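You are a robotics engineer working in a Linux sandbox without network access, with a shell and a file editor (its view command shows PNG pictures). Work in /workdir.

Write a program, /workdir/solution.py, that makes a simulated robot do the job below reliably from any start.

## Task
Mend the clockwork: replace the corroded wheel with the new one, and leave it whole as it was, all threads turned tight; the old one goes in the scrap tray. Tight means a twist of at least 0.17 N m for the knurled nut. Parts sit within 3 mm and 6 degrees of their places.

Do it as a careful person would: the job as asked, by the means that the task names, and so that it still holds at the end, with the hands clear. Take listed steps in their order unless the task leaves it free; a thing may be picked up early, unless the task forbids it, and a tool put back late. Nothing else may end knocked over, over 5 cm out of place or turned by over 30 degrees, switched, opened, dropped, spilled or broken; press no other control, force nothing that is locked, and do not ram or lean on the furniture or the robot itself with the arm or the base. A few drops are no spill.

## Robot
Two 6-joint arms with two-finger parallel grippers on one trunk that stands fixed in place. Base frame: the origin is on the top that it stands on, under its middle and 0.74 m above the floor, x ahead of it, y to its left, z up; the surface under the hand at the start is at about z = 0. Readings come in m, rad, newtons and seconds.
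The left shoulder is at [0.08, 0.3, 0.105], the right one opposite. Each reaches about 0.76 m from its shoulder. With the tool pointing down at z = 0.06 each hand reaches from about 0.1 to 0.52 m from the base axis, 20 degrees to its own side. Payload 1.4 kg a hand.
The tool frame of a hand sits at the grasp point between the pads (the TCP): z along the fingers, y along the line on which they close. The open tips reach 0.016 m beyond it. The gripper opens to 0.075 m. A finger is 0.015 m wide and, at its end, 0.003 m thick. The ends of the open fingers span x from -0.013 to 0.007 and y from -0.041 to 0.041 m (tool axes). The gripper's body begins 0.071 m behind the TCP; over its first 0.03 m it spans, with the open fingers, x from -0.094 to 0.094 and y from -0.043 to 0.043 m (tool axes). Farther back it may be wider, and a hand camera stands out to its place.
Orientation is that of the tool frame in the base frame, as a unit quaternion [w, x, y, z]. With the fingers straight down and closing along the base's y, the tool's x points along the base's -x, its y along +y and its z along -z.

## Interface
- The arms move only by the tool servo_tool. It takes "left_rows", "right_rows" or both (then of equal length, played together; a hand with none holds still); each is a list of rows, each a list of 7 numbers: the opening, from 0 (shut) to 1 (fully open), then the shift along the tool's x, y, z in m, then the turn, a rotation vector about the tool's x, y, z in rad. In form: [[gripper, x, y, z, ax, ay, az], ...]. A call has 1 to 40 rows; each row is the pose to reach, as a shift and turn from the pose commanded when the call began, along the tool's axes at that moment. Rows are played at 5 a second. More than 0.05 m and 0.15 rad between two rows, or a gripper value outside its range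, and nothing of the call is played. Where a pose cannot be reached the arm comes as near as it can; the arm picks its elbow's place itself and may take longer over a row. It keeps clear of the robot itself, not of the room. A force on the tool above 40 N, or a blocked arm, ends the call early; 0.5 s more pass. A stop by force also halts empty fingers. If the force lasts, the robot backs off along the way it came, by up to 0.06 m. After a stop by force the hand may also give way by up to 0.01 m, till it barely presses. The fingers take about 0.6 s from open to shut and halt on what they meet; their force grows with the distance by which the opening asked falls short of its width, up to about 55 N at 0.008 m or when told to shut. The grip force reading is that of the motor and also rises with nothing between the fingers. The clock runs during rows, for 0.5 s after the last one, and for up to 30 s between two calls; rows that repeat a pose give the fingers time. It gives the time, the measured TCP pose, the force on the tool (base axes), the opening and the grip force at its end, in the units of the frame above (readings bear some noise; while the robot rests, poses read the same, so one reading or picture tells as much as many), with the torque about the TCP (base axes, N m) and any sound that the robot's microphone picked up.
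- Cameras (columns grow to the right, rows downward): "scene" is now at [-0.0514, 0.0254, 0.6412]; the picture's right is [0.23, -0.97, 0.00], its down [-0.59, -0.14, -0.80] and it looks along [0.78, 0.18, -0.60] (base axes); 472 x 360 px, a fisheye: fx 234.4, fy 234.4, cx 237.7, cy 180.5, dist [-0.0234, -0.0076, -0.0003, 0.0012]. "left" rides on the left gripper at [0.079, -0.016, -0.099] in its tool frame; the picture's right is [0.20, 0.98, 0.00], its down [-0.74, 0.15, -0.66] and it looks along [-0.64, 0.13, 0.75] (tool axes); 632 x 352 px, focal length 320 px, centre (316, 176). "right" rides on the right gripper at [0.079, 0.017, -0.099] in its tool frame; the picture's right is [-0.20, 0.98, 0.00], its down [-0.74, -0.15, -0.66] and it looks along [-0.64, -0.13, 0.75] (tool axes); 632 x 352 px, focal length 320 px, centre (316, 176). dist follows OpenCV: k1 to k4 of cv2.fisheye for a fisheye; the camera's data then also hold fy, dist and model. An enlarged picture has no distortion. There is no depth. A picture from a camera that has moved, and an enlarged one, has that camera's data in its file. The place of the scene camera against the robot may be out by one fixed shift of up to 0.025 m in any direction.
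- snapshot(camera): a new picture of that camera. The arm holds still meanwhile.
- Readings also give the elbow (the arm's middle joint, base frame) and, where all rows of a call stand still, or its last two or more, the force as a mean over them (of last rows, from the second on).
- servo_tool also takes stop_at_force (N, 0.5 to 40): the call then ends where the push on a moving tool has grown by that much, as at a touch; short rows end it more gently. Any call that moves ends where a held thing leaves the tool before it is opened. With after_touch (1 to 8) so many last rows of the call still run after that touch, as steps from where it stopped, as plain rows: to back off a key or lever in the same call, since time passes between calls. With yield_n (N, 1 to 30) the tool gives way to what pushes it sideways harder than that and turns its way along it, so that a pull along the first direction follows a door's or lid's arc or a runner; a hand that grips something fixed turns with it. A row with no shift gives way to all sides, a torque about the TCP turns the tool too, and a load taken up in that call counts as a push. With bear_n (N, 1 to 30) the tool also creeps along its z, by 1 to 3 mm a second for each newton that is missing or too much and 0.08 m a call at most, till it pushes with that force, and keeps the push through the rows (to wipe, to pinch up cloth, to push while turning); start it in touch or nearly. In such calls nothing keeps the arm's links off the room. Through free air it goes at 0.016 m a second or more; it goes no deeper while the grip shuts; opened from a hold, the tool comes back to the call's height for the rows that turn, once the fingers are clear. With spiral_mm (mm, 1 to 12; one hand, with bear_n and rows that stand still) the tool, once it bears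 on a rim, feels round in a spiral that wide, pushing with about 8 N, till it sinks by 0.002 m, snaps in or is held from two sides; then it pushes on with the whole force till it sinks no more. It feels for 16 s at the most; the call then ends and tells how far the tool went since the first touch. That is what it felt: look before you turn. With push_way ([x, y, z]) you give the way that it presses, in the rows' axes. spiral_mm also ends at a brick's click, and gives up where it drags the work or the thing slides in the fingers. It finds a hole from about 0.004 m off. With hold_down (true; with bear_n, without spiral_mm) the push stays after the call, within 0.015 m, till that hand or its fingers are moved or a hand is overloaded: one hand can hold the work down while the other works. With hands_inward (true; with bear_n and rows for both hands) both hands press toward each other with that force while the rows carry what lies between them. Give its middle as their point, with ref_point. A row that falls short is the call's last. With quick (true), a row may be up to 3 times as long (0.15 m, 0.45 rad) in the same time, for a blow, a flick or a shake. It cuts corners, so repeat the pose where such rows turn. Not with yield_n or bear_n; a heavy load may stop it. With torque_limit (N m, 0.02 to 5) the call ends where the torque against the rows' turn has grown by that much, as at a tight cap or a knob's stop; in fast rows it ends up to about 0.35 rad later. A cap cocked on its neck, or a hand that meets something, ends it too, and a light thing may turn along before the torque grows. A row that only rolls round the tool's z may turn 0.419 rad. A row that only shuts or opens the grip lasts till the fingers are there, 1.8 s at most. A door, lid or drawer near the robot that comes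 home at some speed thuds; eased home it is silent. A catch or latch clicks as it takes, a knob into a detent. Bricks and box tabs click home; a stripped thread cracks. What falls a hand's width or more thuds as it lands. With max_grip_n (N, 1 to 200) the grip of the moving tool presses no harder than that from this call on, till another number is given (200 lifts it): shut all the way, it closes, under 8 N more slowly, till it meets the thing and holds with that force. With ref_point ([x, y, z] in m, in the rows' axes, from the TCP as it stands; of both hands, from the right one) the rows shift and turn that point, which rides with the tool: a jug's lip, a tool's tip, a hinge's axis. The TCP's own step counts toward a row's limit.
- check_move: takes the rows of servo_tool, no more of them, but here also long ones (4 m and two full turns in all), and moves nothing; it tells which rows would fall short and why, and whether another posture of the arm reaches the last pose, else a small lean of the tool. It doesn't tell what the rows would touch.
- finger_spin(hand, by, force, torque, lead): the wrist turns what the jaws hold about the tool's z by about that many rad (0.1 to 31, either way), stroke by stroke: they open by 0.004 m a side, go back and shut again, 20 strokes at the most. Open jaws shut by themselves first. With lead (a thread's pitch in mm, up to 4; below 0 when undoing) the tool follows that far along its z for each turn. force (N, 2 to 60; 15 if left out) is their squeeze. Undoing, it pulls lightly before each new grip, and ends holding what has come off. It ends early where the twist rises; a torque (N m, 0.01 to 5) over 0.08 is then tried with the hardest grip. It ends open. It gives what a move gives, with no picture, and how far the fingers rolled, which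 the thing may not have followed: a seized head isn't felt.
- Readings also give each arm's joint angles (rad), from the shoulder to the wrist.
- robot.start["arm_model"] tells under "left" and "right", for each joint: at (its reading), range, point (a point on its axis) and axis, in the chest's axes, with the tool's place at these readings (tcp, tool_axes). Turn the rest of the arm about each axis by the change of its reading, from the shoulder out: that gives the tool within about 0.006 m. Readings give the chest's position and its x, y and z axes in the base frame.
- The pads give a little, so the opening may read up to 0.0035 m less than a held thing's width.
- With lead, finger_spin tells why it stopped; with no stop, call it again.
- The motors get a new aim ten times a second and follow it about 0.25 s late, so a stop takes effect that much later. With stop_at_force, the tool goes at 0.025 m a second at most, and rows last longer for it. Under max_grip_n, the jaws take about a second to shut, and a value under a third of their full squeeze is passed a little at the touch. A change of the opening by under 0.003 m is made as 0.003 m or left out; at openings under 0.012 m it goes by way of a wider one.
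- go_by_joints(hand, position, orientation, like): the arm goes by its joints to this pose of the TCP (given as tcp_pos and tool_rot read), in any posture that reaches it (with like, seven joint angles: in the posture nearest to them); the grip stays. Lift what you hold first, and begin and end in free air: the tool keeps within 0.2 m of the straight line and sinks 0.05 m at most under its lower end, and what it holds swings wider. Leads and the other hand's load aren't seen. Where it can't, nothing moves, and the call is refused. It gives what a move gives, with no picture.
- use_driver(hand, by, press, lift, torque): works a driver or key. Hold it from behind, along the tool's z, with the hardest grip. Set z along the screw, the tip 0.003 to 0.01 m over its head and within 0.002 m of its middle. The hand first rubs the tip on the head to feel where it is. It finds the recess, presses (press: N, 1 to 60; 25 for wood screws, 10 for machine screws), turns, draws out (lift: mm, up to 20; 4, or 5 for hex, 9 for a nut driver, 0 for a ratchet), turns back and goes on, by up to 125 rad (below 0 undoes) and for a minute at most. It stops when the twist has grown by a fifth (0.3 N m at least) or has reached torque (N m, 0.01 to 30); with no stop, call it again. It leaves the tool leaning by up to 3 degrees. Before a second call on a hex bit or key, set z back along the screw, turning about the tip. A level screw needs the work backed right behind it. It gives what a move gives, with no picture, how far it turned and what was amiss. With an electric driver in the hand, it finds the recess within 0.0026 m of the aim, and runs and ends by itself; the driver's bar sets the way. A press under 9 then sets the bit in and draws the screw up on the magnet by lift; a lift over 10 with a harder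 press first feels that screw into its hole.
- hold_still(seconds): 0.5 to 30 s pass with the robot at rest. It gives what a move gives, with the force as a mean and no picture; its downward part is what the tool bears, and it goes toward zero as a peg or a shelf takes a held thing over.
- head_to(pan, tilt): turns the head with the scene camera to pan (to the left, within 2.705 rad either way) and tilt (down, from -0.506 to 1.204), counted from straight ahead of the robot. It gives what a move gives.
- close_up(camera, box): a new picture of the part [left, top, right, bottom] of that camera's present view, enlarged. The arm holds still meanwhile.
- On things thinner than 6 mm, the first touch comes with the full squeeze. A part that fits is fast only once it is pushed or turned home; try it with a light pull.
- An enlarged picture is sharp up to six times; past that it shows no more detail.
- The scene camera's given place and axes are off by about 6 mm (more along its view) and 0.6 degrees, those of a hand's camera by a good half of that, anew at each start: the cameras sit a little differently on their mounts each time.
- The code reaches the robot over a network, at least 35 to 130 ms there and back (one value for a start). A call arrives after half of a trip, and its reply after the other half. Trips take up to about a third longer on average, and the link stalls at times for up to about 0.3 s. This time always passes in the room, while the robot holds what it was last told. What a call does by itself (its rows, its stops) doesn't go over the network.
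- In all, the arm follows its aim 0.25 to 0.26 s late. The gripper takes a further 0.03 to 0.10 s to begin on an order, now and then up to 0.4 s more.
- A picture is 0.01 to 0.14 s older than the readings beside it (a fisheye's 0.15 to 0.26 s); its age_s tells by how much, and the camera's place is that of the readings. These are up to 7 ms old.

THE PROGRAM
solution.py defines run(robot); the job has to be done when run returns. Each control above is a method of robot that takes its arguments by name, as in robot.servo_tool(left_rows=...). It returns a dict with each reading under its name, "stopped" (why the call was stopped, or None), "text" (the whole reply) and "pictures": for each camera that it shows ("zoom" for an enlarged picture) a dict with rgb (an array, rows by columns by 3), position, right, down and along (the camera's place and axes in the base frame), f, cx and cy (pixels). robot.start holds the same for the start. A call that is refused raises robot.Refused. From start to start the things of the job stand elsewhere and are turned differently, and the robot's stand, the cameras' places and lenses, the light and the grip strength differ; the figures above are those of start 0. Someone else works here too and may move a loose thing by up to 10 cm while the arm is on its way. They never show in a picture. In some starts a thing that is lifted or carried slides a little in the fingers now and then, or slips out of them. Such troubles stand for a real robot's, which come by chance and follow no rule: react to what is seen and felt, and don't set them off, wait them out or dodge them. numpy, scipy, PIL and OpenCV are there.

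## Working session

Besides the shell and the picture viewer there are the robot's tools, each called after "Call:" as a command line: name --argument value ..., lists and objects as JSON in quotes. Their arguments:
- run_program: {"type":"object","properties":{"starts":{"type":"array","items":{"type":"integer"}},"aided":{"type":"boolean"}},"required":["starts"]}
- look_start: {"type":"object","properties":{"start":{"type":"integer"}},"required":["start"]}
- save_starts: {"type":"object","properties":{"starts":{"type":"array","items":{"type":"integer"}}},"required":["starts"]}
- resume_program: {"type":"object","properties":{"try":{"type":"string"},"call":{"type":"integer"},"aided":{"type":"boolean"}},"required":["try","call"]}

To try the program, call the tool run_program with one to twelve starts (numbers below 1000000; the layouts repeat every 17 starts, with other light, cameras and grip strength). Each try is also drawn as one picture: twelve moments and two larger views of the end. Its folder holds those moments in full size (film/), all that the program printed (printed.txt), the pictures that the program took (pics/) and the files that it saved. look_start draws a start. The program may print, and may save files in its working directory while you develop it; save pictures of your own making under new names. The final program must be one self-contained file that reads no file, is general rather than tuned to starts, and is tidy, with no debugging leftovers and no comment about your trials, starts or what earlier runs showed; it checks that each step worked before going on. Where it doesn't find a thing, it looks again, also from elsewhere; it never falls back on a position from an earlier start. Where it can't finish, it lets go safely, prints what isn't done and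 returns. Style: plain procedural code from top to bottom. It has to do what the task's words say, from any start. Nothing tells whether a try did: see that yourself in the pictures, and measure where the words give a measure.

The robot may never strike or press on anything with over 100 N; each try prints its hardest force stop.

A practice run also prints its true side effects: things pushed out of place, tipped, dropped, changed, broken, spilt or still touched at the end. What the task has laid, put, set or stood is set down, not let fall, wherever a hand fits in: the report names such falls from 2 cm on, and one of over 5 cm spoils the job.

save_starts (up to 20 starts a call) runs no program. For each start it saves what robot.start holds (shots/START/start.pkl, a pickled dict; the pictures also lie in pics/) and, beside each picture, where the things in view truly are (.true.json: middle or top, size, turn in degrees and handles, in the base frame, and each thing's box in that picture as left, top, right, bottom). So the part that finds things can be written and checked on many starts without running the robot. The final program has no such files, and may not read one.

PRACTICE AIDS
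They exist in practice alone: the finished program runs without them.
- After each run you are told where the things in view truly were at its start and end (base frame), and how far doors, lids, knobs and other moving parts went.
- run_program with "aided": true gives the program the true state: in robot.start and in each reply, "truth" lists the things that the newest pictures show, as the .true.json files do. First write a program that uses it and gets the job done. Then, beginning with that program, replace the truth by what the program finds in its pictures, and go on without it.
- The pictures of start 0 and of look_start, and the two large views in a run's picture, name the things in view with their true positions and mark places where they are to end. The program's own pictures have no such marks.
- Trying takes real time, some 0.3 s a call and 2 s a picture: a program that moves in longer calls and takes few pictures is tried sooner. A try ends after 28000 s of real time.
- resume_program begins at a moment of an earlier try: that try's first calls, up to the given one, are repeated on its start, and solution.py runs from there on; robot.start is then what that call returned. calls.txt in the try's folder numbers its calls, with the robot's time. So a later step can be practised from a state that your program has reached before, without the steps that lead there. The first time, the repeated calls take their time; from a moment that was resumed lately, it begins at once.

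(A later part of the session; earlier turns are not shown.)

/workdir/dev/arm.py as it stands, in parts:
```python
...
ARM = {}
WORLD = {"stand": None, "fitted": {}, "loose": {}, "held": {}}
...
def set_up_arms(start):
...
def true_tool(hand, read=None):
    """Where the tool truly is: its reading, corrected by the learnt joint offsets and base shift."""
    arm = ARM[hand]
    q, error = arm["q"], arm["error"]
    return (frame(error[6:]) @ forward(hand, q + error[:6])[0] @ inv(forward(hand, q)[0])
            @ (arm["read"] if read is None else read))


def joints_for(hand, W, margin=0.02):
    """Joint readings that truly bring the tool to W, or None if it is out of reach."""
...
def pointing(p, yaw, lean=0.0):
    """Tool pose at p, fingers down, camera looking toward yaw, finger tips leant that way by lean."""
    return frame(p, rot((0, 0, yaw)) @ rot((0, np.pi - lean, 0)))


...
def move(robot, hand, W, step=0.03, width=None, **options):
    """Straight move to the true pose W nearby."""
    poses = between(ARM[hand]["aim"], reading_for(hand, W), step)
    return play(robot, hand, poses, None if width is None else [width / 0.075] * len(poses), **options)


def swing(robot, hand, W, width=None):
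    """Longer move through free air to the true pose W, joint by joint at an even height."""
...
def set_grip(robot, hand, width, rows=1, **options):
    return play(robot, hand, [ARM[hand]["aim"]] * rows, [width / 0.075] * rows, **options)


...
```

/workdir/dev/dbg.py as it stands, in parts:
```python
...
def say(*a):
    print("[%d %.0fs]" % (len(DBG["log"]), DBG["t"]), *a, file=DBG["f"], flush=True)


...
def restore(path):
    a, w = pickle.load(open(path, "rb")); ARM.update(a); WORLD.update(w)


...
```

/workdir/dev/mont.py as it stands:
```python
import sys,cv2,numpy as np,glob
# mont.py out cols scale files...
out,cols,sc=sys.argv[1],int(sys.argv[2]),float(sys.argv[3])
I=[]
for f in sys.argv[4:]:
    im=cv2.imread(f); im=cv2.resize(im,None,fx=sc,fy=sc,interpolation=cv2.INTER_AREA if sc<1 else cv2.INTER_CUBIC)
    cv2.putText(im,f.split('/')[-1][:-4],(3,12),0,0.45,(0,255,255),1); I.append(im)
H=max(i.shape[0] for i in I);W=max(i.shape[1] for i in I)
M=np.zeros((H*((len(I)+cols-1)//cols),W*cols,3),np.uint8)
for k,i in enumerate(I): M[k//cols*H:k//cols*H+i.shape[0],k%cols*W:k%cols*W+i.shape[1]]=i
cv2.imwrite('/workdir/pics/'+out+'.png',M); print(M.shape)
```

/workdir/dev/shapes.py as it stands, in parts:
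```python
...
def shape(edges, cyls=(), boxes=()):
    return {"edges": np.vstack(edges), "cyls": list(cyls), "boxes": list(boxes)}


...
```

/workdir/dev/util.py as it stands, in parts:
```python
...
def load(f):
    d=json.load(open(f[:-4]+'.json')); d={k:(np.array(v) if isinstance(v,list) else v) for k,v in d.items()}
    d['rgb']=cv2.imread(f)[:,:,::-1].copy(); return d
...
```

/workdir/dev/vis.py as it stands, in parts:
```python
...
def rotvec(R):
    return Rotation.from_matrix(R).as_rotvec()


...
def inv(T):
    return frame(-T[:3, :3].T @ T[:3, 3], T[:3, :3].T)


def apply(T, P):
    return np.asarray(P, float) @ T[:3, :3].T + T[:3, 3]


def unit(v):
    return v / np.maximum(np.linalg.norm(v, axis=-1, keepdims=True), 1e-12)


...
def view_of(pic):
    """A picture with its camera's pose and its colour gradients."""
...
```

```bash
cd /workdir; cat dev/e4.py dev/e5.py; ls runs runs/010_start7 runs/009_start7; cat runs/010_start7/trace.txt | cut -c1-220 | head -60; cat shots/7/pics/000_scene.true.json | head -c 5000
```

```text
def main(robot):
    set_up_arms(robot.start)
    for h in ARM: say(h, calibrate_camera(h, robot.start["pictures"][h]))
    S = WORLD["stand"] = flat(0.23, 0.073, 0, np.radians(-108))
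    WORLD["fitted"] = {n: frame(SEAT[n]) for n in SEAT if n != "new"}
    h = "left"
    move(robot, h, pointing((0.38, 0.29, 0.15), 0, 0.1))
    yaw = np.radians(-18)
    swing(robot, h, pointing(apply(S, (0, -0.03, 0.155)), yaw)); sight_stand(h, look(robot, h)); state(h)
    say(np.degrees(ARM[h]["error"][:6]), ARM[h]["error"][6:])
    swing(robot, h, pointing(apply(S, (-0.088, 0, 0.13)), yaw), 0.04); sight_stand(h, look(robot, h)); state(h)
    for z in (0.12, 0.12, 0.1035, 0.1035):
        move(robot, h, pointing(apply(S, (-0.088, 0, z)), yaw)); sight_stand(h, look(robot, h)); state(h)
    look(robot, h, apply(S, (-0.088, 0, 0.095)), 0.035)
    checkpoint("nut")
    for k in range(4):
        r = take_readings(robot.finger_spin(hand=h, by=-6.28, force=40, lead=-1.5)); ARM[h]["aim"] = ARM[h]["read"]
        sight_stand(h, look(robot, h)); state(h)
        look(robot, h, apply(S, (-0.088, 0, 0.095)), 0.045)
        if ARM[h]["width"] < 0.027: break


def turn_rows(robot, h, p0, p1, y0, y1, rate, **k):
    n = int(np.ceil(abs(y1 - y0) / rate))
    poses = [forward(h, joints_for(h, pointing(p0 + (p1 - p0) * i / n, y0 + (y1 - y0) * i / n)))[0] for i in range(1, n + 1)]
    return play(robot, h, poses, quick=rate > 0.13, **k)


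def main(robot):
    restore("/workdir/runs/007_start7/ck_14_nut.pkl")
    h = "left"; S = WORLD["stand"]
    ARM[h]["lens"] = (320.0, np.array([316, 176.]), (352, 632))
    p = apply(S, (-0.088, 0, 0.1035)); d = p - ARM[h]["point"][0]; b = np.arctan2(d[1], d[0]); y = np.radians(-18)
    del WORLD["fitted"]["nut 1"]
    for k in range(9):
        turn_rows(robot, h, p, p, y, b - 1.5, 0.4); state(h, "back")
        sight_stand(h, look(robot, h)); state(h)
        look(robot, h, p - (0, 0, 0.008), 0.04)
        move(robot, h, pointing(p, b - 1.5), width=0.0); state(h, "shut")
        p1 = p + (0, 0, 0.001)
        turn_rows(robot, h, p, p1, b - 1.5, b + 1.5, 0.13 if k == 0 else 0.3); state(h, "turned")
        p = p1; y = b + 1.5
        sight_stand(h, look(robot, h)); state(h)
        move(robot, h, pointing(p + (0, 0, 0.004), y)); state(h, "pull")
        move(robot, h, pointing(p, y))
        set_grip(robot, h, 0.036); state(h, "open")
runs:
002_start7
003_start7
004_start7
005_start7
006_start7
007_start7
008_start7
009_start7
010_start7

runs/009_start7:
calls.txt
ck_13_off.pkl
film
film.png
log.pkl
pics
printed.txt
solution.py
trace.txt
v001.jpg
v001.pkl
v002.jpg
v002.pkl

runs/010_start7:
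calls.txt
ck_21_seated.pkl
film
film.png
log.pkl
pics
printed.txt
solution.py
trace.txt
v001.jpg
v001.pkl
v002.jpg
v002.pkl
[2 119s] v001 stand left s 0.85 n 276 d [ 0.  -0.1 -0. ] [-0.  -0.   0.1]
[2 119s]  left stand-frame [-89.5   2.1 118.6] lag [2.4 0.8 1. ] tilt [0.4 0.2] q6 -0.83 F [ 2.1 -1.9  1.4] M [0.05 0.01 0.01] w 0.0234
[3 120s]  left stand-frame [-88.3  -0.3 116.2] lag [ 2.1  1.1 -0.3] tilt [0.2 0.4] q6 -0.82 F [ 2.2 -3.3  1.8] M [-0.02  0.03  0.01] w 0.0234
[4 120s]  left stand-frame [-88.6  -0.8 116.1] lag [ 1.6  1.9 -1.7] tilt [-0.   0.5] q6 -0.82 F [ 1.2 -0.3 -1.1] M [-0.01 -0.04 -0.01] w 0.0234
[5 121s] down left stand-frame [-87.8  -0.2 115.7] lag [ 1.9  1.  -0.1] tilt [0.2 0.3] q6 -0.82 F [ 0.9 -1.2  0.6] M [ 0.01  0.03 -0.05] w 0.0234
[6 122s] down left stand-frame [-88.5  -0.6 114. ] lag [1.7 1.8 0.2] tilt [0.1 0.4] q6 -0.82 F [ 3.2 -3.7  0.9] M [0.03 0.02 0.05] w 0.0234
[7 123s] down left stand-frame [-88.3  -1.4 112.1] lag [0.9 1.8 0.2] tilt [0.2 0.5] q6 -0.82 F [ 1.2 -0.4  0.5] M [0.03 0.05 0.01] w 0.0234
[8 124s] down left stand-frame [-89.   -0.9 110.6] lag [1.6 2.3 0.8] tilt [0.2 0.5] q6 -0.82 F [ 1.4 -1.4  1.5] M [0.14 0.16 0.  ] w 0.0234
[9 124s] down left stand-frame [-88.6  -1.  110.6] lag [1.4 2.  2.8] tilt [0.2 0.5] q6 -0.82 F [ 1.3 -0.9  1.9] M [ 0.01  0.14 -0.02] w 0.0234
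[10 125s] down left stand-frame [-88.2  -1.1 110.1] lag [1.1 1.6 4.3] tilt [0.2 0.5] q6 -0.82 F [ 1.8 -2.1  5.6] M [-0.03  0.2  -0.03] w 0.0234
[11 126s] first left stand-frame [-89.8   0.5 109.8] lag [1.1 1.6 3.4] tilt [ 0.3 -0.2] q6 -1.83 F [ 2.2 -4.1  3.9] M [0.37 0.3  0.06] w 0.0234
[12 132s] turns 0.82 grip 8.3 left stand-frame [-88.   -1.2 109.6] lag [-1.1  0.3  1.8] tilt [-0.4 -0.5] q6 -1.84 F [ 1.4 -3.3  3.9] M [0.05 0.12 0.06] w 0.0241
[13 138s] turns 1.47 grip 15.3 left stand-frame [-87.8  -1.4 109.4] lag [-1.4  0.2  2.3] tilt [-0.4 -0.4] q6 -1.84 F [ 0.  -4.5  3.5] M [0.13 0.02 0.07] w 0.0241
[14 143s] turns 2.12 grip 16.3 left stand-frame [-88.1  -0.9 108.6] lag [-0.8  0.4  2. ] tilt [-0.6 -0.2] q6 -1.84 F [ 0.4 -2.2  3.9] M [-0.02  0.07  0.05] w 0.0241
[15 149s] turns 2.78 grip 11.4 left stand-frame [-88.1  -1.  107.3] lag [-0.9  0.4  1.5] tilt [-0.4 -0.2] q6 -1.83 F [-1.1 -1.4  1.9] M [-0.02 -0.01  0.05] w 0.0241
[16 154s] turns 3.43 grip 10.9 left stand-frame [-87.8  -1.3 106.7] lag [-1.3  0.2  1.4] tilt [-0.5 -0.1] q6 -1.84 F [ 1.  -1.9  1.7] M [-0.09  0.04  0.1 ] w 0.0239
[17 160s] turns 4.08 grip 13.5 left stand-frame [-87.7  -1.5 106.8] lag [-1.5  0.1  2.2] tilt [-0.7 -0.2] q6 -1.84 F [ 0.8 -2.9  3.5] M [ 0.01 -0.06  0.07] w 0.0238
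[18 166s] turns 4.73 grip 16.0 left stand-frame [-88.2  -1.  105.8] lag [-0.8  0.4  1.9] tilt [-0.3 -0.4] q6 -1.84 F [ 0.6 -1.7  3.7] M [-0.06  0.09  0.1 ] w 0.0241
[19 172s] turns 5.39 grip 15.9 left stand-frame [-87.8  -1.4 105.1] lag [-1.4  0.2  1.8] tilt [-0.5 -0.1] q6 -1.83 F [ 1.1 -2.3  2.3] M [-0.07 -0.01  0.06] w 0.0241
[20 177s] turns 6.04 grip 11.6 left stand-frame [-88.1  -1.  104.2] lag [-0.9  0.4  1.5] tilt [-0.6 -0.2] q6 -1.83 F [-0.2  0.8  0. ] M [-0.15  0.02  0.12] w 0.0241
[21 184s] STOPPED servo_tool stopped in row 20 (left hand): the held thing left the tool; the commanded pose is now the measured one
[21 184s] servo_tool stopped in row 20 (left hand): the held thing left the tool; the commanded pose is now the measured one
[21 184s] turns 6.69 grip 0.0 left stand-frame [-76.7   7.3 102.8] lag [0. 0. 0.] tilt [ 0.7 -3.5] q6 -0.49 F [ 0.   0.4 -0.8] M [-0.05 -0.01  0.03] w 0.0213
[26 189s] 1 yawlag 0.027 [ 0.27 -0.1   0.13] [-0.7 -1.6 -1. ] 58.4
[27 190s] 2 yawlag 0.041 [ 0.38 -0.03  0.31] [ 1.8 -4.6  0.1] 58.3
[28 190s] 3 yawlag 0.035 [0.16 0.05 0.29] [ 0.4 -1.4  1.2] 58.1
[29 191s] 4 yawlag 0.039 [-0.11  0.12  0.31] [-0.4  1.  -0.5] 58.0
[30 192s] 5 yawlag 0.046 [-0.04  0.13  0.31] [-0.1  0.  -0.2] 57.8
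[31 193s] 6 yawlag 0.050 [-0.08  0.13  0.4 ] [-0.2  1.   0.5] 58.2
[32 193s] 7 yawlag 0.053 [-0.02  0.12  0.42] [ 0.2  0.  -0.5] 58.4
[33 194s] 8 yawlag 0.059 [0.15 0.   0.46] [-1.4  1.5  0.3] 57.7
[34 195s] 9 yawlag 0.060 [0.02 0.05 0.42] [-0.2  0.3 -0.1] 58.3
[35 196s] 10 yawlag 0.053 [ 0.21 -0.07  0.53] [-3.3 -0.1 -0.1] 58.2
[36 196s] 11 yawlag 0.062 [ 0.16 -0.12  0.39] [-1.4  0.5  0.4] 58.2
[37 197s] 12 yawlag 0.053 [ 0.16 -0.06  0.38] [-0.4 -0.7  0.1] 58.0
[38 198s] 13 yawlag 0.051 [-0.11  0.08  0.41] [-2.4  2.5  0.9] 58.1
[39 199s] 14 yawlag 0.043 [0.1  0.04 0.31] [ 0.  -1.4  0.7] 58.0
[40 199s] 15 yawlag 0.041 [-0.15  0.07  0.29] [3.3 0.  0.1] 57.8
[41 200s] 16 yawlag 0.047 [ 0.11 -0.13  0.32] [-0.2 -0.9 -0.9] 58.5
[42 201s] 17 yawlag 0.057 [-0.15  0.06  0.37] [ 0.9  1.2 -0.5] 58.5
[43 202s] 18 yawlag 0.063 [-0.02 -0.02  0.51] [-1.3  0.5  0.6] 58.1
[44 202s] 19 yawlag 0.066 [ 0.16 -0.16  0.52] [-0.9 -0.5  0.3] 57.7
[45 203s] 20 yawlag 0.071 [ 0.17 -0.25  0.55] [-1.2 -1.4 -0.2] 58.0
[46 204s] 21 yawlag 0.065 [ 0.07 -0.18  0.51] [-1.6 -0.6  0.3] 58.1
[48 205s] v002 stand left s 0.72 n 347 d [-0.3 -0.2 -0.3] [-0.  -0.1 -0.1]
{"time_s": 0.0, "things": [{"name": "movement stand", "centre": [0.23, 0.073, 0.048], "size": [0.22, 0.12, 0.096], "yaw": -108.0, "tilt": 0, "foot_top_z": [0.0, 0.096], "box": [156, 208, 244, 265]}, {"name": "spring barrel", "centre": [0.253, 0.108, 0.043], "size": [0.064, 0.064, 0.029], "yaw": -108.0, "tilt": 0, "foot_top_z": [0.028, 0.057], "box": [176, 214, 191, 235]}, {"name": "third wheel", "centre": [0.229, 0.049, 0.059], "size": [0.052, 0.052, 0.025], "yaw": -108.0, "tilt": 0, "foot_top_z": [0.046, 0.071], "box": [200, 220, 214, 238]}, {"name": "escape wheel", "centre": [0.205, 0.025, 0.066], "size": [0.042, 0.042, 0.025], "yaw": -108.0, "tilt":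 0, "foot_top_z": [0.053, 0.078], "box": [209, 231, 226, 243]}, {"name": "new wheel", "centre": [0.283, -0.309, 0.025], "size": [0.06, 0.06, 0.025], "yaw": -169.0, "tilt": 0, "foot_top_z": [0.012, 0.037], "box": [318, 199, 336, 216]}, {"name": "dial bridge", "centre": [0.23, 0.073, 0.09], "size": [0.2, 0.054, 0.016], "yaw": -108.0, "tilt": 0, "foot_top_z": [0.082, 0.098], "box": [161, 211, 236, 236]}, {"name": "knurled nut", "centre": [0.256, 0.157, 0.091], "size": [0.025, 0.025, 0.013], "yaw": -108.0, "tilt": 0, "foot_top_z": [0.085, 0.098], "box": [161, 210, 171, 219]}, {"name": "knurled nut", "centre": [0.203, -0.011, 0.091], "size": [0.025, 0.025, 0.013], "yaw": -108.0, "tilt": 0, "foot_top_z": [0.085, 0.098], "box": [226, 224, 236, 234]}, {"name": "corroded wheel", "centre": [0.221, 0.085, 0.052], "size": [0.06, 0.06, 0.025], "yaw": -108.0, "tilt": 0, "foot_top_z": [0.039, 0.064], "box": [183, 227, 205, 244]}, {"name": "movement scrap", "top": [0.445, 0.28, 0.004], "size": [0.114, 0.104], "yaw": -90.0}, {"name": "scrap tray", "centre": [0.445, 0.28, 0.011], "size": [0.12, 0.11, 0.022], "yaw": -90.0, "tilt": 0, "foot_top_z": [0.0, 0.022], "box": [125, 168, 162, 197]}, {"name": "peg board", "centre": [0.277, -0.276, 0.012], "size": [0.09, 0.21, 0.024], "yaw": -120.0, "tilt": 0, "foot_top_z": [0.0, 0.024], "box": [292, 183, 335, 249]}, {"name": "dinner candle", "centre": [0.45, 0.45, 0.038], "size": [0.02, 0.02, 0.066], "yaw": -90.0, "tilt": 0, "foot_top_z": [0.005, 0.071], "box": [96, 172, 105, 184]}, {"name": "short candle cup", "centre": [0.34, 0.465, 0.018], "size": [0.03, 0.03, 0.036], "yaw": -90.0, "tilt": 0, "foot_top_z": [0.0, 0.036]}, {"name": "dinner candle", "centre": [0.45, 0.51, 0.038], "size": [0.02, 0.02, 0.066], "yaw": -90.0, "tilt": 0, "foot_top_z": [0.005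, 0.071]}, {"name": "lens board", "centre": [0.35, -0.51, 0.037], "size": [0.021, 0.12, 0.074], "yaw": 0.0, "tilt": 0, "foot_top_z": [0.0, 0.074], "box": [353, 177, 361, 194]}]}
```

View /workdir/start0/pics/000_scene.png

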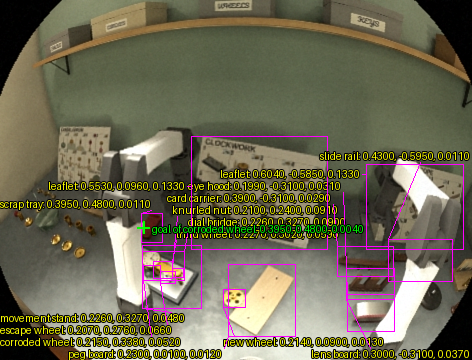

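```bash
cd /workdir; python3 - <<'E'
import json,glob,numpy as np
for s in range(17):
    T={}
    for f in glob.glob(f'shots/{s}/pics/*.true.json'):
        for t in json.load(open(f))['things']:
            T.setdefault(t['name'],t)
    o=f"{s:2d} "
    for n in ('movement stand','new wheel','peg board','scrap tray'):
        t=T.get(n)
        if t: o+=f"{n[:5]} {t['centre'][0]:.3f} {t['centre'][1]:6.3f} {t['centre'][2]:.3f} y{t['yaw']:5.0f} t{t['tilt']:2.0f} | "
        else: o+=f"{n[:5]} none | "
    print(o)
E
cat runs/010_start7/printed.txt | head -30; cat runs/010_start7/calls.txt | tail -5
```

```text
 0 movem 0.226  0.327 0.048 y -100 t 0 | new w 0.214  0.090 0.013 y  -42 t 8 | peg b 0.230  0.010 0.012 y -112 t 0 | scrap 0.395  0.480 0.011 y  -90 t 0 | 
 1 movem 0.367  0.141 0.048 y  -86 t 0 | new w 0.198 -0.023 0.013 y   52 t 0 | peg b 0.330 -0.175 0.012 y  -90 t 0 | scrap 0.445  0.380 0.011 y  -90 t 0 | 
 2 movem 0.387  0.112 0.048 y  -46 t 0 | new w 0.081 -0.160 0.013 y  -22 t 0 | peg b 0.209 -0.105 0.012 y  -78 t 0 | scrap 0.445  0.430 0.011 y  -90 t 0 | 
 3 movem 0.265 -0.020 0.048 y -122 t 0 | new w 0.346 -0.207 0.013 y   60 t 0 | peg b 0.280 -0.325 0.012 y  -90 t 0 | scrap 0.395  0.230 0.011 y  -90 t 0 | 
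 4 movem 0.328  0.098 0.048 y  -90 t 0 | new w 0.110 -0.069 0.013 y -179 t 0 | peg b 0.280 -0.125 0.012 y  -90 t 0 | scrap 0.395  0.430 0.011 y  -90 t 0 | 
 5 movem 0.275  0.239 0.048 y -112 t 0 | new w 0.168  0.002 0.013 y  -52 t 0 | peg b none | scrap 0.445  0.530 0.011 y  -90 t 0 | 
 6 movem 0.300 -0.017 0.048 y  -82 t 0 | new w 0.176 -0.239 0.014 y  113 t14 | peg b 0.291 -0.270 0.012 y -116 t 0 | scrap 0.445  0.280 0.011 y  -90 t 0 | 
 7 movem 0.230  0.073 0.048 y -108 t 0 | new w 0.283 -0.309 0.025 y -169 t 0 | peg b 0.277 -0.276 0.012 y -120 t 0 | scrap 0.445  0.280 0.011 y  -90 t 0 | 
 8 movem 0.251 -0.053 0.048 y   -8 t 0 | new w 0.302 -0.279 0.013 y  131 t 0 | peg b 0.330 -0.375 0.012 y  -90 t 0 | scrap 0.445  0.180 0.011 y  -90 t 0 | 
 9 movem 0.286  0.308 0.048 y  -94 t 0 | new w 0.258 -0.007 0.014 y  112 t14 | peg b none | scrap 0.445  0.530 0.011 y  -90 t 0 | 
10 movem 0.265  0.042 0.048 y  -51 t 0 | new w 0.243 -0.364 0.013 y  160 t 0 | peg b 0.330 -0.275 0.012 y  -90 t 0 | scrap 0.445  0.280 0.011 y  -90 t 0 | 
11 movem 0.263  0.078 0.048 y -147 t 0 | new w 0.134 -0.148 0.013 y -175 t 0 | peg b 0.277 -0.135 0.012 y -114 t 0 | scrap 0.341  0.293 0.011 y   -7 t 0 | 
12 movem 0.278 -0.018 0.048 y  -81 t 0 | new w 0.372 -0.224 0.014 y  -46 t12 | peg b 0.343 -0.286 0.012 y  -86 t 0 | scrap 0.445  0.280 0.011 y  -90 t 0 | 
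13 movem 0.414  0.149 0.048 y  -88 t 0 | new w 0.225  0.278 0.013 y  -77 t 0 | peg b none | scrap 0.445  0.530 0.011 y  -90 t 0 | 
14 movem 0.358  0.195 0.048 y  -62 t 0 | new w 0.153  0.037 0.013 y  -31 t 0 | peg b 0.280 -0.125 0.012 y  -90 t 0 | scrap 0.395  0.430 0.011 y  -90 t 0 | 
15 movem 0.203  0.060 0.048 y  -21 t 0 | new w 0.191 -0.094 0.013 y   62 t 0 | peg b 0.323 -0.191 0.012 y  -98 t 0 | scrap 0.445  0.280 0.011 y  -90 t 0 | 
16 movem 0.210  0.010 0.048 y  -84 t 0 | new w 0.222 -0.310 0.025 y -105 t 0 | peg b 0.254 -0.302 0.012 y  -60 t 0 | scrap 0.445  0.280 0.011 y  -90 t 0 | 
152 202.5 s servo_tool
153 203.2 s servo_tool
154 204.0 s servo_tool
155 205.0 s servo_tool
156 205.0 s snapshot
```

View /workdir/runs/010_start7/film.png

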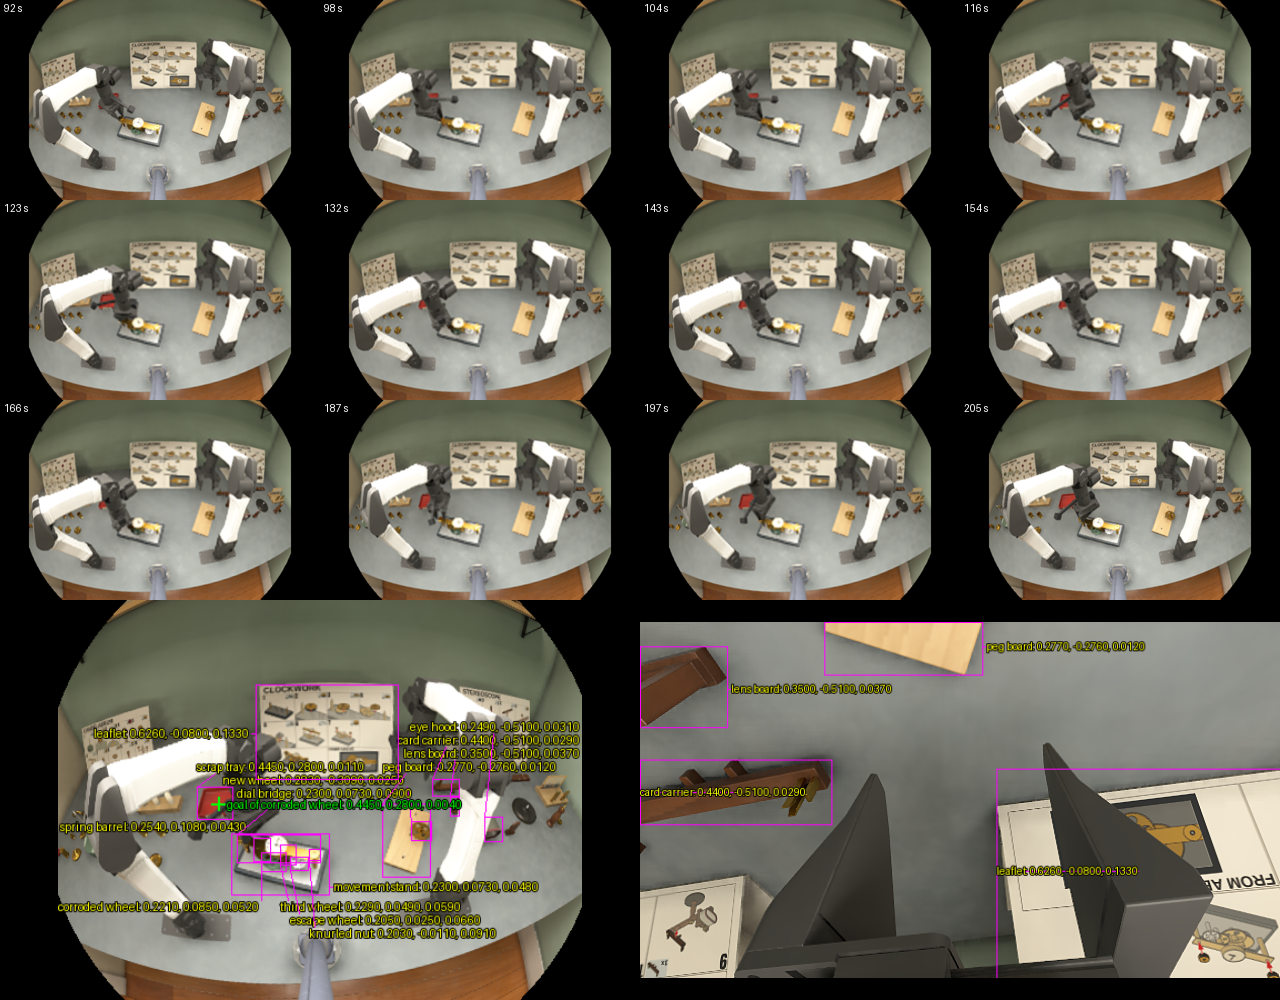

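```bash
cd /workdir/dev; cat > e8.py <<'E'


def main(robot):
    restore("/workdir/runs/010_start7/ck_21_seated.pkl")
    h = "left"; S = WORLD["stand"]
    p = apply(S, (-0.088, 0, 0.1040)); d = p - ARM[h]["point"][0]; b = np.arctan2(d[1], d[0])
    def nut():
        r = robot.snapshot(camera=h)
        return [(t["name"][:5], t["centre"], t["yaw"]) for t in r["truth"] if t["name"] in ("knurled nut", "movement stand") and t["centre"][1] > 0.05]
    set_grip(robot, h, 0.034); say(nut())
    swing(robot, h, pointing(p, b + 1.0)); say(nut()); set_grip(robot, h, 0); say(nut())
    y = b + 1.0
    for k, s in enumerate([-0.03] * 6 + [-0.1] * 12 + [0.04] * 12):
        y += s
        r = move(robot, h, pointing(p, y))
        W = true_tool(h)
        say(k, "toolyaw %.1f lag %.3f" % (np.degrees(np.arctan2(-W[0, 1], W[1, 1])), rotvec((ARM[h]["read"] @ inv(ARM[h]["aim"]))[:3, :3])[2]), ARM[h]["moment"], ARM[h]["force"], nut())
    set_grip(robot, h, 0.034)
E
./mk e8.py; python3 - <<'E'
import pickle
L=pickle.load(open('/workdir/runs/010_start7/log.pkl','rb'))
print(L[3][3].keys(), L[3][3]['pictures']); print(L[3][3]['text'])
E
```

```text
dict_keys(['stopped', 'text', 'time_s', 'left_tcp_pos', 'left_tool_rot', 'left_wrist_force', 'left_moment', 'left_grip_width', 'left_grasp_force', 'left_joint angles', 'left_elbow', 'right_tcp_pos', 'right_tool_rot', 'right_wrist_force', 'right_moment', 'right_grip_width', 'right_grasp_force', 'right_joint angles', 'right_elbow', "left joints allow a turn about the tool's z of", 'chest position', 'chest axes', 'head pan, tilt', 'pictures']) {}
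time_s: 120.4
left_tcp_pos: [0.2524, 0.1516, 0.1164]
left_tool_rot: [0.014, 0.714, 0.7, -0.016]
left_wrist_force: [1.2, -0.3, -1.1]
left_moment: [-0.01, -0.04, -0.01]
left_grip_width: 0.0234
left_grasp_force: 58.2
left_joint angles: [0.768, -0.028, 0.0, 1.88, 1.262, 1.539, -0.822]
left_elbow: [0.069, 0.291, 0.3689]
right_tcp_pos: [0.3957, -0.2969, 0.1231]
right_tool_rot: [-0.018, 0.0, 1.0, 0.001]
right_wrist_force: [-0.8, 0.5, -0.1]
right_moment: [-0.02, 0.02, -0.02]
right_grip_width: 0.075
right_grasp_force: 0.1
right_joint angles: [0.007, 0.461, 0.0, 1.272, 1.447, 1.569, 0.007]
right_elbow: [0.197, -0.2991, 0.3421]
left joints allow a turn about the tool's z of: [1.222, -3.142]
chest position: [-0.0001, 0.0, 0.105]
chest axes: [[1.0, 0.0, 0.0], [0.0, 1.0, 0.0], [0.0, 0.0, 1.0]]
head pan, tilt: [-0.082, 0.874]
```

Call:
resume_program --try "010_start7" --call 129 --aided true

```text
start 7: the program ran to its end; ended at 215 s after 67 calls; force stops 0; side effects: none; picture: runs/011_start7/film.png
truly, at the start (base frame, m): movement stand middle [0.23, 0.073, 0.048], turned -108.0 degrees; spring barrel middle [0.253, 0.108, 0.043], turned -108.0 degrees; third wheel middle [0.229, 0.049, 0.059], turned -108.0 degrees; escape wheel middle [0.205, 0.025, 0.066], turned -108.0 degrees; new wheel middle [0.283, -0.309, 0.025], turned -169.0 degrees; dial bridge middle [0.23, 0.073, 0.09], turned -108.0 degrees; knurled nut middle [0.256, 0.157, 0.091], turned -108.0 degrees; knurled nut middle [0.203, -0.011, 0.091], turned -108.0 degrees; corroded wheel middle [0.221, 0.085, 0.052], turned -108.0 degrees; movement scrap top [0.445, 0.28, 0.004], turned -90.0 degrees; scrap tray middle [0.445, 0.28, 0.011], turned -90.0 degrees; peg board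 middle [0.277, -0.276, 0.012], turned -120.0 degrees; dinner candle middle [0.45, 0.45, 0.038], turned -90.0 degrees; short candle cup middle [0.34, 0.465, 0.018], turned -90.0 degrees; dinner candle middle [0.45, 0.51, 0.038], turned -90.0 degrees; lens board middle [0.35, -0.51, 0.037], turned 0.0 degrees
truly, at the end (base frame, m): movement stand middle [0.23, 0.073, 0.048], turned -108.0 degrees; spring barrel middle [0.254, 0.108, 0.043], turned -108.0 degrees; third wheel middle [0.229, 0.049, 0.059], turned -108.0 degrees; escape wheel middle [0.205, 0.025, 0.066], turned -108.0 degrees; new wheel middle [0.283, -0.309, 0.025], turned -169.0 degrees; dial bridge middle [0.23, 0.073, 0.09], turned -108.0 degrees; knurled nut middle [0.257, 0.157, 0.091], turned 131.0 degrees; knurled nut middle [0.203, -0.011, 0.091], turned -108.0 degrees; corroded wheel middle [0.221, 0.085, 0.052], turned -108.0 degrees; movement scrap top [0.445, 0.28, 0.004], turned -90.0 degrees; peg board middle [0.277, -0.276, 0.012], turned -120.0 degrees; lens board middle [0.35, -0.51, 0.037], turned 0.0 degrees; card carrier middle [0.44, -0.51, 0.029], turned 0.0 degrees; scrap tray middle [0.445, 0.28, 0.011], turned -90.0 degrees; eye hood middle [0.249, -0.51, 0.031], turned 0.0 degrees; leaflet middle [0.626, -0.08, 0.133], turned -93.0 degrees
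```

```bash
cd /workdir; cut -c1-200 runs/011_start7/trace.txt | sed "s/'movem', //; s/'knurl', //"
```

```text
[2 184s] [([0.23, 0.073, 0.048], -108.0), ([0.257, 0.157, 0.091], 142.0)]
[4 188s] [([0.23, 0.073, 0.048], -108.0), ([0.257, 0.157, 0.091], 142.0)]
[6 189s] [([0.23, 0.073, 0.048], -108.0), ([0.257, 0.157, 0.091], 142.0)]
[8 190s] 0 toolyaw 20.6 lag 0.018 [0.05 0.01 0.12] [ 0.3 -0.9  0.5] [([0.23, 0.073, 0.048], -108.0), ([0.257, 0.157, 0.091], 142.0)]
[10 190s] 1 toolyaw 20.0 lag 0.037 [0.35 0.08 0.17] [ 0.4 -1.   0.5] [([0.23, 0.073, 0.048], -108.0), ([0.257, 0.157, 0.091], 141.0)]
[12 191s] 2 toolyaw 18.3 lag 0.037 [0.28 0.08 0.36] [ 2.2 -3.3  0.7] [([0.23, 0.073, 0.048], -108.0), ([0.257, 0.157, 0.091], 140.0)]
[14 192s] 3 toolyaw 16.7 lag 0.040 [-0.34 -0.15  0.28] [-4.2  2.6  0.1] [([0.23, 0.073, 0.048], -108.0), ([0.257, 0.157, 0.091], 139.0)]
[16 193s] 4 toolyaw 15.0 lag 0.040 [0.35 0.17 0.25] [-0.5 -1.  -0.8] [([0.23, 0.073, 0.048], -108.0), ([0.257, 0.157, 0.091], 137.0)]
[18 194s] 5 toolyaw 13.4 lag 0.042 [0.25 0.11 0.37] [ 1.1 -3.3 -0.5] [([0.23, 0.073, 0.048], -108.0), ([0.257, 0.157, 0.091], 136.0)]
[20 195s] 6 toolyaw 8.3 lag 0.053 [-0.27  0.02  0.4 ] [-3.7  2.8 -0.1] [([0.23, 0.073, 0.048], -108.0), ([0.257, 0.157, 0.091], 132.0)]
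[22 196s] 7 toolyaw 3.1 lag 0.063 [0.18 0.08 0.43] [ 0.3 -1.1 -0.1] [([0.23, 0.073, 0.048], -108.0), ([0.257, 0.157, 0.091], 128.0)]
[24 196s] 8 toolyaw -2.2 lag 0.069 [0.15 0.1  0.51] [-0.3  0.3 -0.5] [([0.23, 0.073, 0.048], -108.0), ([0.257, 0.157, 0.091], 124.0)]
[26 197s] 9 toolyaw -8.1 lag 0.067 [ 0.26 -0.04  0.52] [ 0.4 -3.3  0.5] [([0.23, 0.073, 0.048], -108.0), ([0.257, 0.157, 0.091], 124.0)]
[28 198s] 10 toolyaw -15.2 lag 0.043 [ 0.23 -0.03  0.36] [ 1.3 -3.4 -0.1] [([0.23, 0.073, 0.048], -108.0), ([0.257, 0.157, 0.091], 124.0)]
[30 199s] 11 toolyaw -21.5 lag 0.033 [ 0.07 -0.01  0.26] [-1.1 -0.3  0. ] [([0.23, 0.073, 0.048], -108.0), ([0.257, 0.157, 0.091], 124.0)]
[32 200s] 12 toolyaw -25.9 lag 0.056 [ 0.2  -0.21  0.43] [-4.6  1.   0.8] [([0.23, 0.073, 0.048], -108.0), ([0.257, 0.157, 0.091], 124.0)]
[34 200s] 13 toolyaw -31.3 lag 0.061 [ 0.1  -0.05  0.5 ] [-2.6 -0.1 -0.4] [([0.23, 0.073, 0.048], -108.0), ([0.257, 0.157, 0.091], 123.0)]
[36 201s] 14 toolyaw -38.0 lag 0.045 [ 0.13 -0.06  0.42] [ 2.  -4.3 -0.1] [([0.23, 0.073, 0.048], -108.0), ([0.257, 0.157, 0.091], 123.0)]
[38 202s] 15 toolyaw -43.6 lag 0.047 [ 0.03 -0.06  0.45] [-2.5  1.4 -0.7] [([0.23, 0.073, 0.048], -108.0), ([0.257, 0.157, 0.091], 123.0)]
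[40 203s] 16 toolyaw -48.3 lag 0.065 [-0.07 -0.05  0.56] [-3.1  0.9 -0.4] [([0.23, 0.073, 0.048], -108.0), ([0.257, 0.157, 0.091], 123.0)]
[42 204s] 17 toolyaw -54.3 lag 0.061 [ 0.14 -0.23  0.53] [ 1.4 -2.9  1.2] [([0.23, 0.073, 0.048], -108.0), ([0.257, 0.157, 0.091], 122.0)]
[44 205s] 18 toolyaw -54.3 lag 0.021 [-0.03 -0.03  0.18] [-0.7  0.   0.4] [([0.23, 0.073, 0.048], -108.0), ([0.257, 0.157, 0.091], 122.0)]
[46 206s] 19 toolyaw -53.9 lag -0.013 [-0.04  0.12 -0.02] [ 0.7 -0.6  0.5] [([0.23, 0.073, 0.048], -108.0), ([0.257, 0.157, 0.091], 122.0)]
[48 206s] 20 toolyaw -53.1 lag -0.039 [ 0.16 -0.11 -0.26] [ 1.5 -2.3  1.6] [([0.23, 0.073, 0.048], -108.0), ([0.257, 0.157, 0.091], 122.0)]
[50 207s] 21 toolyaw -50.7 lag -0.037 [-0.07  0.1  -0.19] [ 1.6 -1.3  0.4] [([0.23, 0.073, 0.048], -108.0), ([0.257, 0.157, 0.091], 123.0)]
[52 208s] 22 toolyaw -48.2 lag -0.034 [-0.07 -0.04 -0.27] [-3.5  3.   0.5] [([0.23, 0.073, 0.048], -108.0), ([0.257, 0.157, 0.091], 123.0)]
[54 209s] 23 toolyaw -46.5 lag -0.043 [ 0.03  0.1  -0.19] [ 0.2 -1.4  1.2] [([0.23, 0.073, 0.048], -108.0), ([0.257, 0.157, 0.091], 123.0)]
[56 210s] 24 toolyaw -44.5 lag -0.049 [-0.07  0.   -0.36] [ 1.  -1.2  1.7] [([0.23, 0.073, 0.048], -108.0), ([0.257, 0.157, 0.091], 123.0)]
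[58 211s] 25 toolyaw -42.8 lag -0.058 [-0.07  0.09 -0.35] [ 1.1 -1.3  0.9] [([0.23, 0.073, 0.048], -108.0), ([0.257, 0.157, 0.091], 123.0)]
[60 212s] 26 toolyaw -41.0 lag -0.067 [ 0.09 -0.08 -0.49] [-0.3 -2.2 -0.2] [([0.23, 0.073, 0.048], -108.0), ([0.257, 0.157, 0.091], 124.0)]
[62 212s] 27 toolyaw -38.5 lag -0.064 [-0.19  0.15 -0.51] [-2.1  3.  -1. ] [([0.23, 0.073, 0.048], -108.0), ([0.257, 0.157, 0.091], 125.0)]
[64 213s] 28 toolyaw -35.8 lag -0.056 [ 0.1  -0.07 -0.42] [-1.3 -0.5  0.2] [([0.23, 0.073, 0.048], -108.0), ([0.257, 0.157, 0.091], 128.0)]
[66 214s] 29 toolyaw -33.2 lag -0.052 [ 0.09 -0.11 -0.33] [-1.  -1.1  0.2] [([0.23, 0.073, 0.048], -108.0), ([0.257, 0.157, 0.091], 130.0)]
```

```bash
cd /workdir/dev
cat > t_reach.py <<'E'
import pickle,json,glob,time
exec(open('vis.py').read()+open('fit.py').read()+open('shapes.py').read()+open('arm.py').read())
np.set_printoptions(precision=3,suppress=True,linewidth=170)
st=pickle.load(open('/workdir/shots/7/start.pkl','rb')); set_up_arms(st)
print(ARM['left']['range'].T, ARM['left']['at'], ARM['left']['point'], ARM['left']['axis'], ARM['left']['home'])
t=time.time()
for r in (0.16,0.22,0.36,0.40,0.43,0.465):
  for z in (0.11,0.137):
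    o=[]
    for lean in (0,0.15,0.3,0.45):
        ys=np.arange(-2.2,2.21,0.2)
        o.append(''.join('#' if joints_for('left',pointing((0.06+r,0.3,z),y,lean),0.05) is not None else '.' for y in ys))
    print(r,z,*o)
print((time.time()-t)/(6*2*4*23))
E
python3 t_reach.py
```

```text
[[-2.583 -1.536  0.035 -1.536  0.035 -2.059]
 [ 3.019  2.059  3.054  1.536  3.107  2.059]] [0.006 0.45  1.312 1.4   1.568 0.006] [[0.06  0.3   0.064]
 [0.08  0.3   0.105]
 [0.195 0.299 0.343]
 [0.447 0.298 0.355]
 [0.485 0.298 0.28 ]
 [0.444 0.298 0.246]] [[ 0.     0.    -1.   ]
 [ 0.006  1.     0.   ]
 [ 0.006  1.     0.   ]
 [ 0.006  1.     0.   ]
 [ 1.    -0.006 -0.02 ]
 [ 0.02   0.003  1.   ]] [[-1.    -0.    -0.02   0.398]
 [-0.     1.    -0.003  0.297]
 [ 0.02  -0.003 -1.     0.116]
 [ 0.     0.     0.     1.   ]]
0.16 0.11 ####################### .#####################. ..###################.. ...#################...
0.16 0.137 .#####################. ...#################... ....###############.... .....#############.....
0.22 0.11 .#####################. .#####################. ..###################.. ..###################..
0.22 0.137 .#####################. .#####################. ..###################.. ...#################...
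0.36 0.11 .#####################. .#####################. ..###################.. ...#################...
0.36 0.137 .#######.......#######. ..###################.. ...#################... ....###############....
0.4 0.11 .#######.......#######. .#####################. ...#################... ...#################...
0.4 0.137 .##.................##. .....#############..... ....###############.... ....###############....
0.43 0.11 .###...............###. ....###############.... ....###############.... ....###############....
0.43 0.137 ....................... ....................... .....#############..... .....#############.....
0.465 0.11 ....................... ....................... ......###########...... .....#############.....
0.465 0.137 ....................... ....................... ........#######........ ......###########......
0.003112277474956236
```

```bash
cd /workdir/dev; cat > e9.py <<'E'


def rest_pose(hand):
    b = 1.25 if hand == "left" else -1.25
    return pointing(ARM[hand]["point"][0] * (1, 1, 0) + (0.19 * np.cos(b), 0.19 * np.sin(b), 0.155), b)


def main(robot):
    set_up_arms(robot.start)
    for h in ARM:
        W = true_tool(h)
        move(robot, h, pointing((W[0, 3] - 0.02, W[1, 3], 0.15), 0, 0.15))
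        swing(robot, h, rest_pose(h)); say(h, ARM[h]["q"], ARM[h]["read"][:3, 3])
    robot.head_to(pan=0.0, tilt=0.95)
    pic = robot.snapshot(camera="scene")["pictures"]["scene"]
    cam = view_of(pic)["pose"]
    for x in (0.14, 0.41):
        for y in (-0.36, 0.0, 0.36):
            Q = apply(inv(cam), (x, y, 0)); th = np.arccos(Q[2] / np.linalg.norm(Q))
            u = unit(Q[:2]) * th * pic["f"] + (pic["cx"], pic["cy"])
            half = pic["f"] * 0.23 / np.linalg.norm(Q)
            u = np.clip(u, half, np.array(pic["rgb"].shape[1::-1]) - half)
            robot.close_up(camera="scene", box=[float(v) for v in (*(u - half), *(u + half))])
E
./mk e9.py
```

```text
(no output)
```

Call:
run_program --starts '[17,19]'

```text
start 17: the program ran to its end; ended at 10 s after 12 calls; force stops 0; side effects: none; picture: runs/012_start17/film.png
truly, at the start (base frame, m): movement stand middle [0.226, 0.327, 0.048], turned -100.0 degrees; third wheel middle [0.227, 0.302, 0.059], turned -100.0 degrees; escape wheel middle [0.207, 0.276, 0.066], turned -100.0 degrees; new wheel middle [0.214, 0.09, 0.013], turned -42.0 degrees; dial bridge middle [0.226, 0.327, 0.09], turned -100.0 degrees; knurled nut middle [0.21, 0.24, 0.091], turned -100.0 degrees; corroded wheel middle [0.215, 0.338, 0.052], turned -100.0 degrees; movement scrap top [0.395, 0.48, 0.004], turned -90.0 degrees; card carrier middle [0.39, -0.31, 0.029], turned 0.0 degrees; lens board middle [0.3, -0.31, 0.037], turned 0.0 degrees; scrap tray middle [0.395, 0.48, 0.011], turned -90.0 degrees; eye hood middle [0.199, -0.31, 0.031], turned 0.0 degrees; leaflet middle [0.553, 0.096, 0.133], turned -96.0 degrees; slide rail middle [0.43, -0.595, 0.011], turned -90.0 degrees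; peg board middle [0.23, 0.01, 0.012], turned -112.0 degrees; leaflet middle [0.604, -0.585, 0.133], turned -90.0 degrees
truly, at the end (base frame, m): movement stand middle [0.226, 0.327, 0.048], turned -100.0 degrees; spring barrel middle [0.245, 0.364, 0.043], turned -100.0 degrees; third wheel middle [0.227, 0.302, 0.059], turned -100.0 degrees; escape wheel middle [0.207, 0.276, 0.066], turned -100.0 degrees; new wheel middle [0.214, 0.09, 0.013], turned -42.0 degrees; dial bridge middle [0.226, 0.327, 0.09], turned -100.0 degrees; knurled nut middle [0.241, 0.413, 0.091], turned -100.0 degrees; knurled nut middle [0.21, 0.24, 0.091], turned -100.0 degrees; corroded wheel middle [0.215, 0.338, 0.052], turned -100.0 degrees; movement scrap top [0.395, 0.48, 0.004], turned -90.0 degrees; dividing fin middle [0.19, -0.45, 0.03], turned -90.0 degrees; eye hood middle [0.199, -0.31, 0.031], turned 0.0 degrees; lens board middle [0.3, -0.31, 0.037], turned 0.0 degrees; scrap tray middle [0.395, 0.48, 0.011], turned -90.0 degrees; card carrier middle [0.39, -0.31, 0.029], turned 0.0 degrees; dinner candle middle [0.4, 0.65, 0.038], turned -90.0 degrees

start 19: the program ran to its end; ended at 10 s after 12 calls; force stops 0; side effects: none; picture: runs/012_start19/film.png
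truly, at the start (base frame, m): movement stand middle [0.387, 0.112, 0.048], turned -46.0 degrees; spring barrel middle [0.368, 0.149, 0.043], turned -46.0 degrees; third wheel middle [0.407, 0.099, 0.059], turned -46.0 degrees; escape wheel middle [0.417, 0.067, 0.066], turned -46.0 degrees; new wheel middle [0.081, -0.16, 0.013], turned -22.0 degrees; dial bridge middle [0.387, 0.112, 0.09], turned -46.0 degrees; knurled nut middle [0.326, 0.176, 0.091], turned -46.0 degrees; knurled nut middle [0.447, 0.048, 0.091], turned -46.0 degrees; corroded wheel middle [0.372, 0.11, 0.052], turned -46.0 degrees; movement scrap top [0.445, 0.43, 0.004], turned -90.0 degrees; lens board middle [0.35, -0.36, 0.037], turned 0.0 degrees; card carrier middle [0.44, -0.36, 0.029], turned 0.0 degrees; scrap tray middle [0.445, 0.43, 0.011], turned -90.0 degrees; eye hood middle [0.249, -0.36, 0.031], turned 0.0 degrees; leaflet middle [0.658, 0.199, 0.133], turned -93.0 degrees; peg board middle [0.209, -0.105, 0.012], turned -78.0 degrees
truly, at the end (base frame, m): movement stand middle [0.387, 0.112, 0.048], turned -46.0 degrees; spring barrel middle [0.368, 0.149, 0.043], turned -46.0 degrees; escape wheel middle [0.417, 0.067, 0.066], turned -46.0 degrees; new wheel middle [0.081, -0.16, 0.013], turned -22.0 degrees; dial bridge middle [0.387, 0.112, 0.09], turned -46.0 degrees; knurled nut middle [0.326, 0.176, 0.091], turned -46.0 degrees; corroded wheel middle [0.372, 0.11, 0.052], turned -46.0 degrees; movement scrap top [0.445, 0.43, 0.004], turned -90.0 degrees; dividing fin middle [0.24, -0.5, 0.03], turned -90.0 degrees; eye hood middle [0.249, -0.36, 0.031], turned 0.0 degrees; short candle cup middle [0.34, 0.615, 0.018], turned -90.0 degrees; lens board middle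 [0.35, -0.36, 0.037], turned 0.0 degrees; scrap tray middle [0.445, 0.43, 0.011], turned -90.0 degrees; dinner candle middle [0.45, 0.6, 0.038], turned -90.0 degrees; card carrier middle [0.44, -0.36, 0.029], turned 0.0 degrees; dinner candle middle [0.45, 0.66, 0.038], turned -90.0 degrees
```

```bash
cd /workdir; ls runs/012_start17/pics; cat runs/012_start17/trace.txt; python3 dev/mont.py m 4 0.75 runs/012_start17/pics/*scene.png runs/012_start17/pics/*zoom*.png
```

```text
000_left.json
000_left.png
000_right.json
000_right.png
000_scene.json
000_scene.png
007_scene.json
007_scene.png
008_zoom.json
008_zoom.png
009_zoom.json
009_zoom.png
010_zoom.json
010_zoom.png
011_zoom.json
011_zoom.png
012_zoom.json
012_zoom.png
013_zoom.json
013_zoom.png
[2 4s] left [-1.25  -0.138  1.834  1.443  1.574  0.002] [0.1198 0.4807 0.1552]
[4 8s] right [-1.253 -0.133  1.827  1.447  1.569 -0.01 ] [ 0.1195 -0.4821  0.1557]
(708, 1416, 3)
```

View /workdir/pics/m.png

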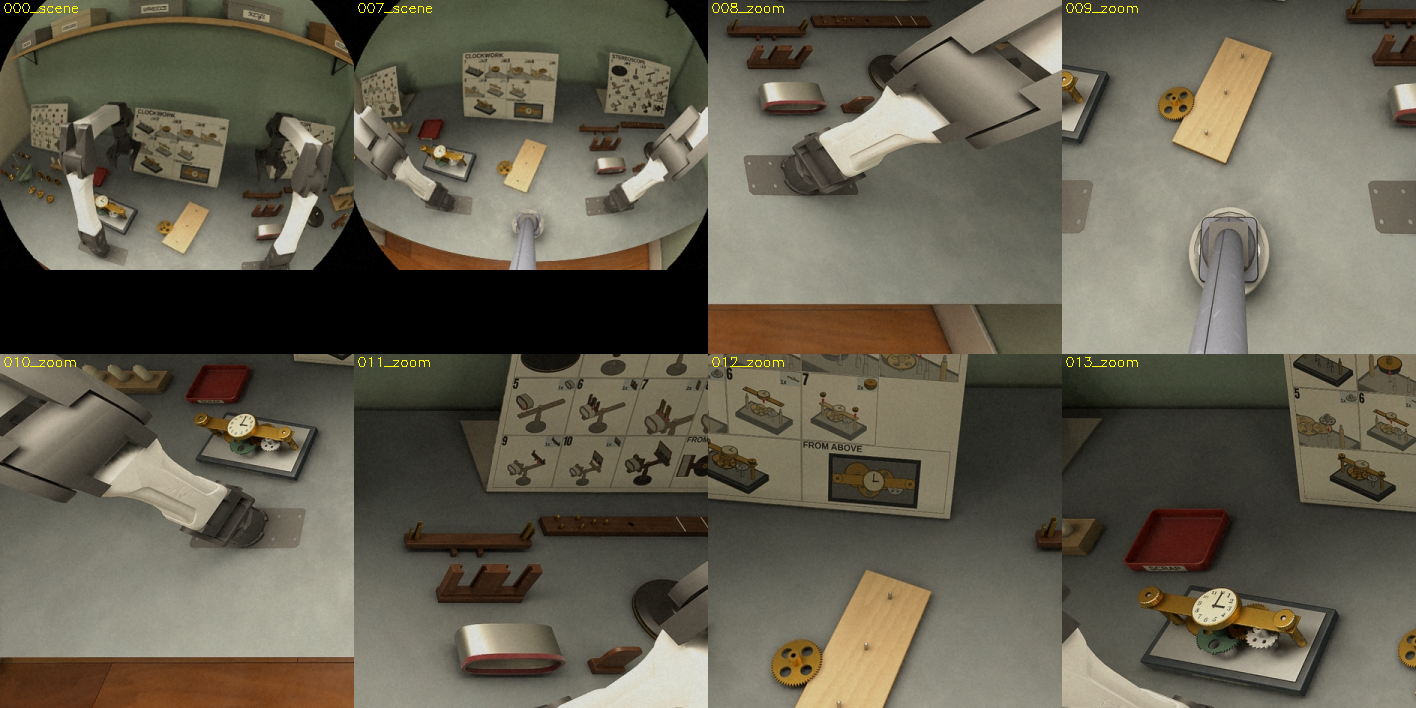

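```bash
cd /workdir/dev; sed -i 's/b = 1.25 if hand == "left" else -1.25/b = 1.4 if hand == "left" else -1.4/; s/for x in (0.14, 0.41)/for x in (0.19, 0.39)/; s/for y in (-0.36, 0.0, 0.36)/for y in (-0.32, 0.02, 0.36)/; s/\* 0.23 \//* 0.21 \//' e9.py; ./mk e9.py
```

```text
(no output)
```

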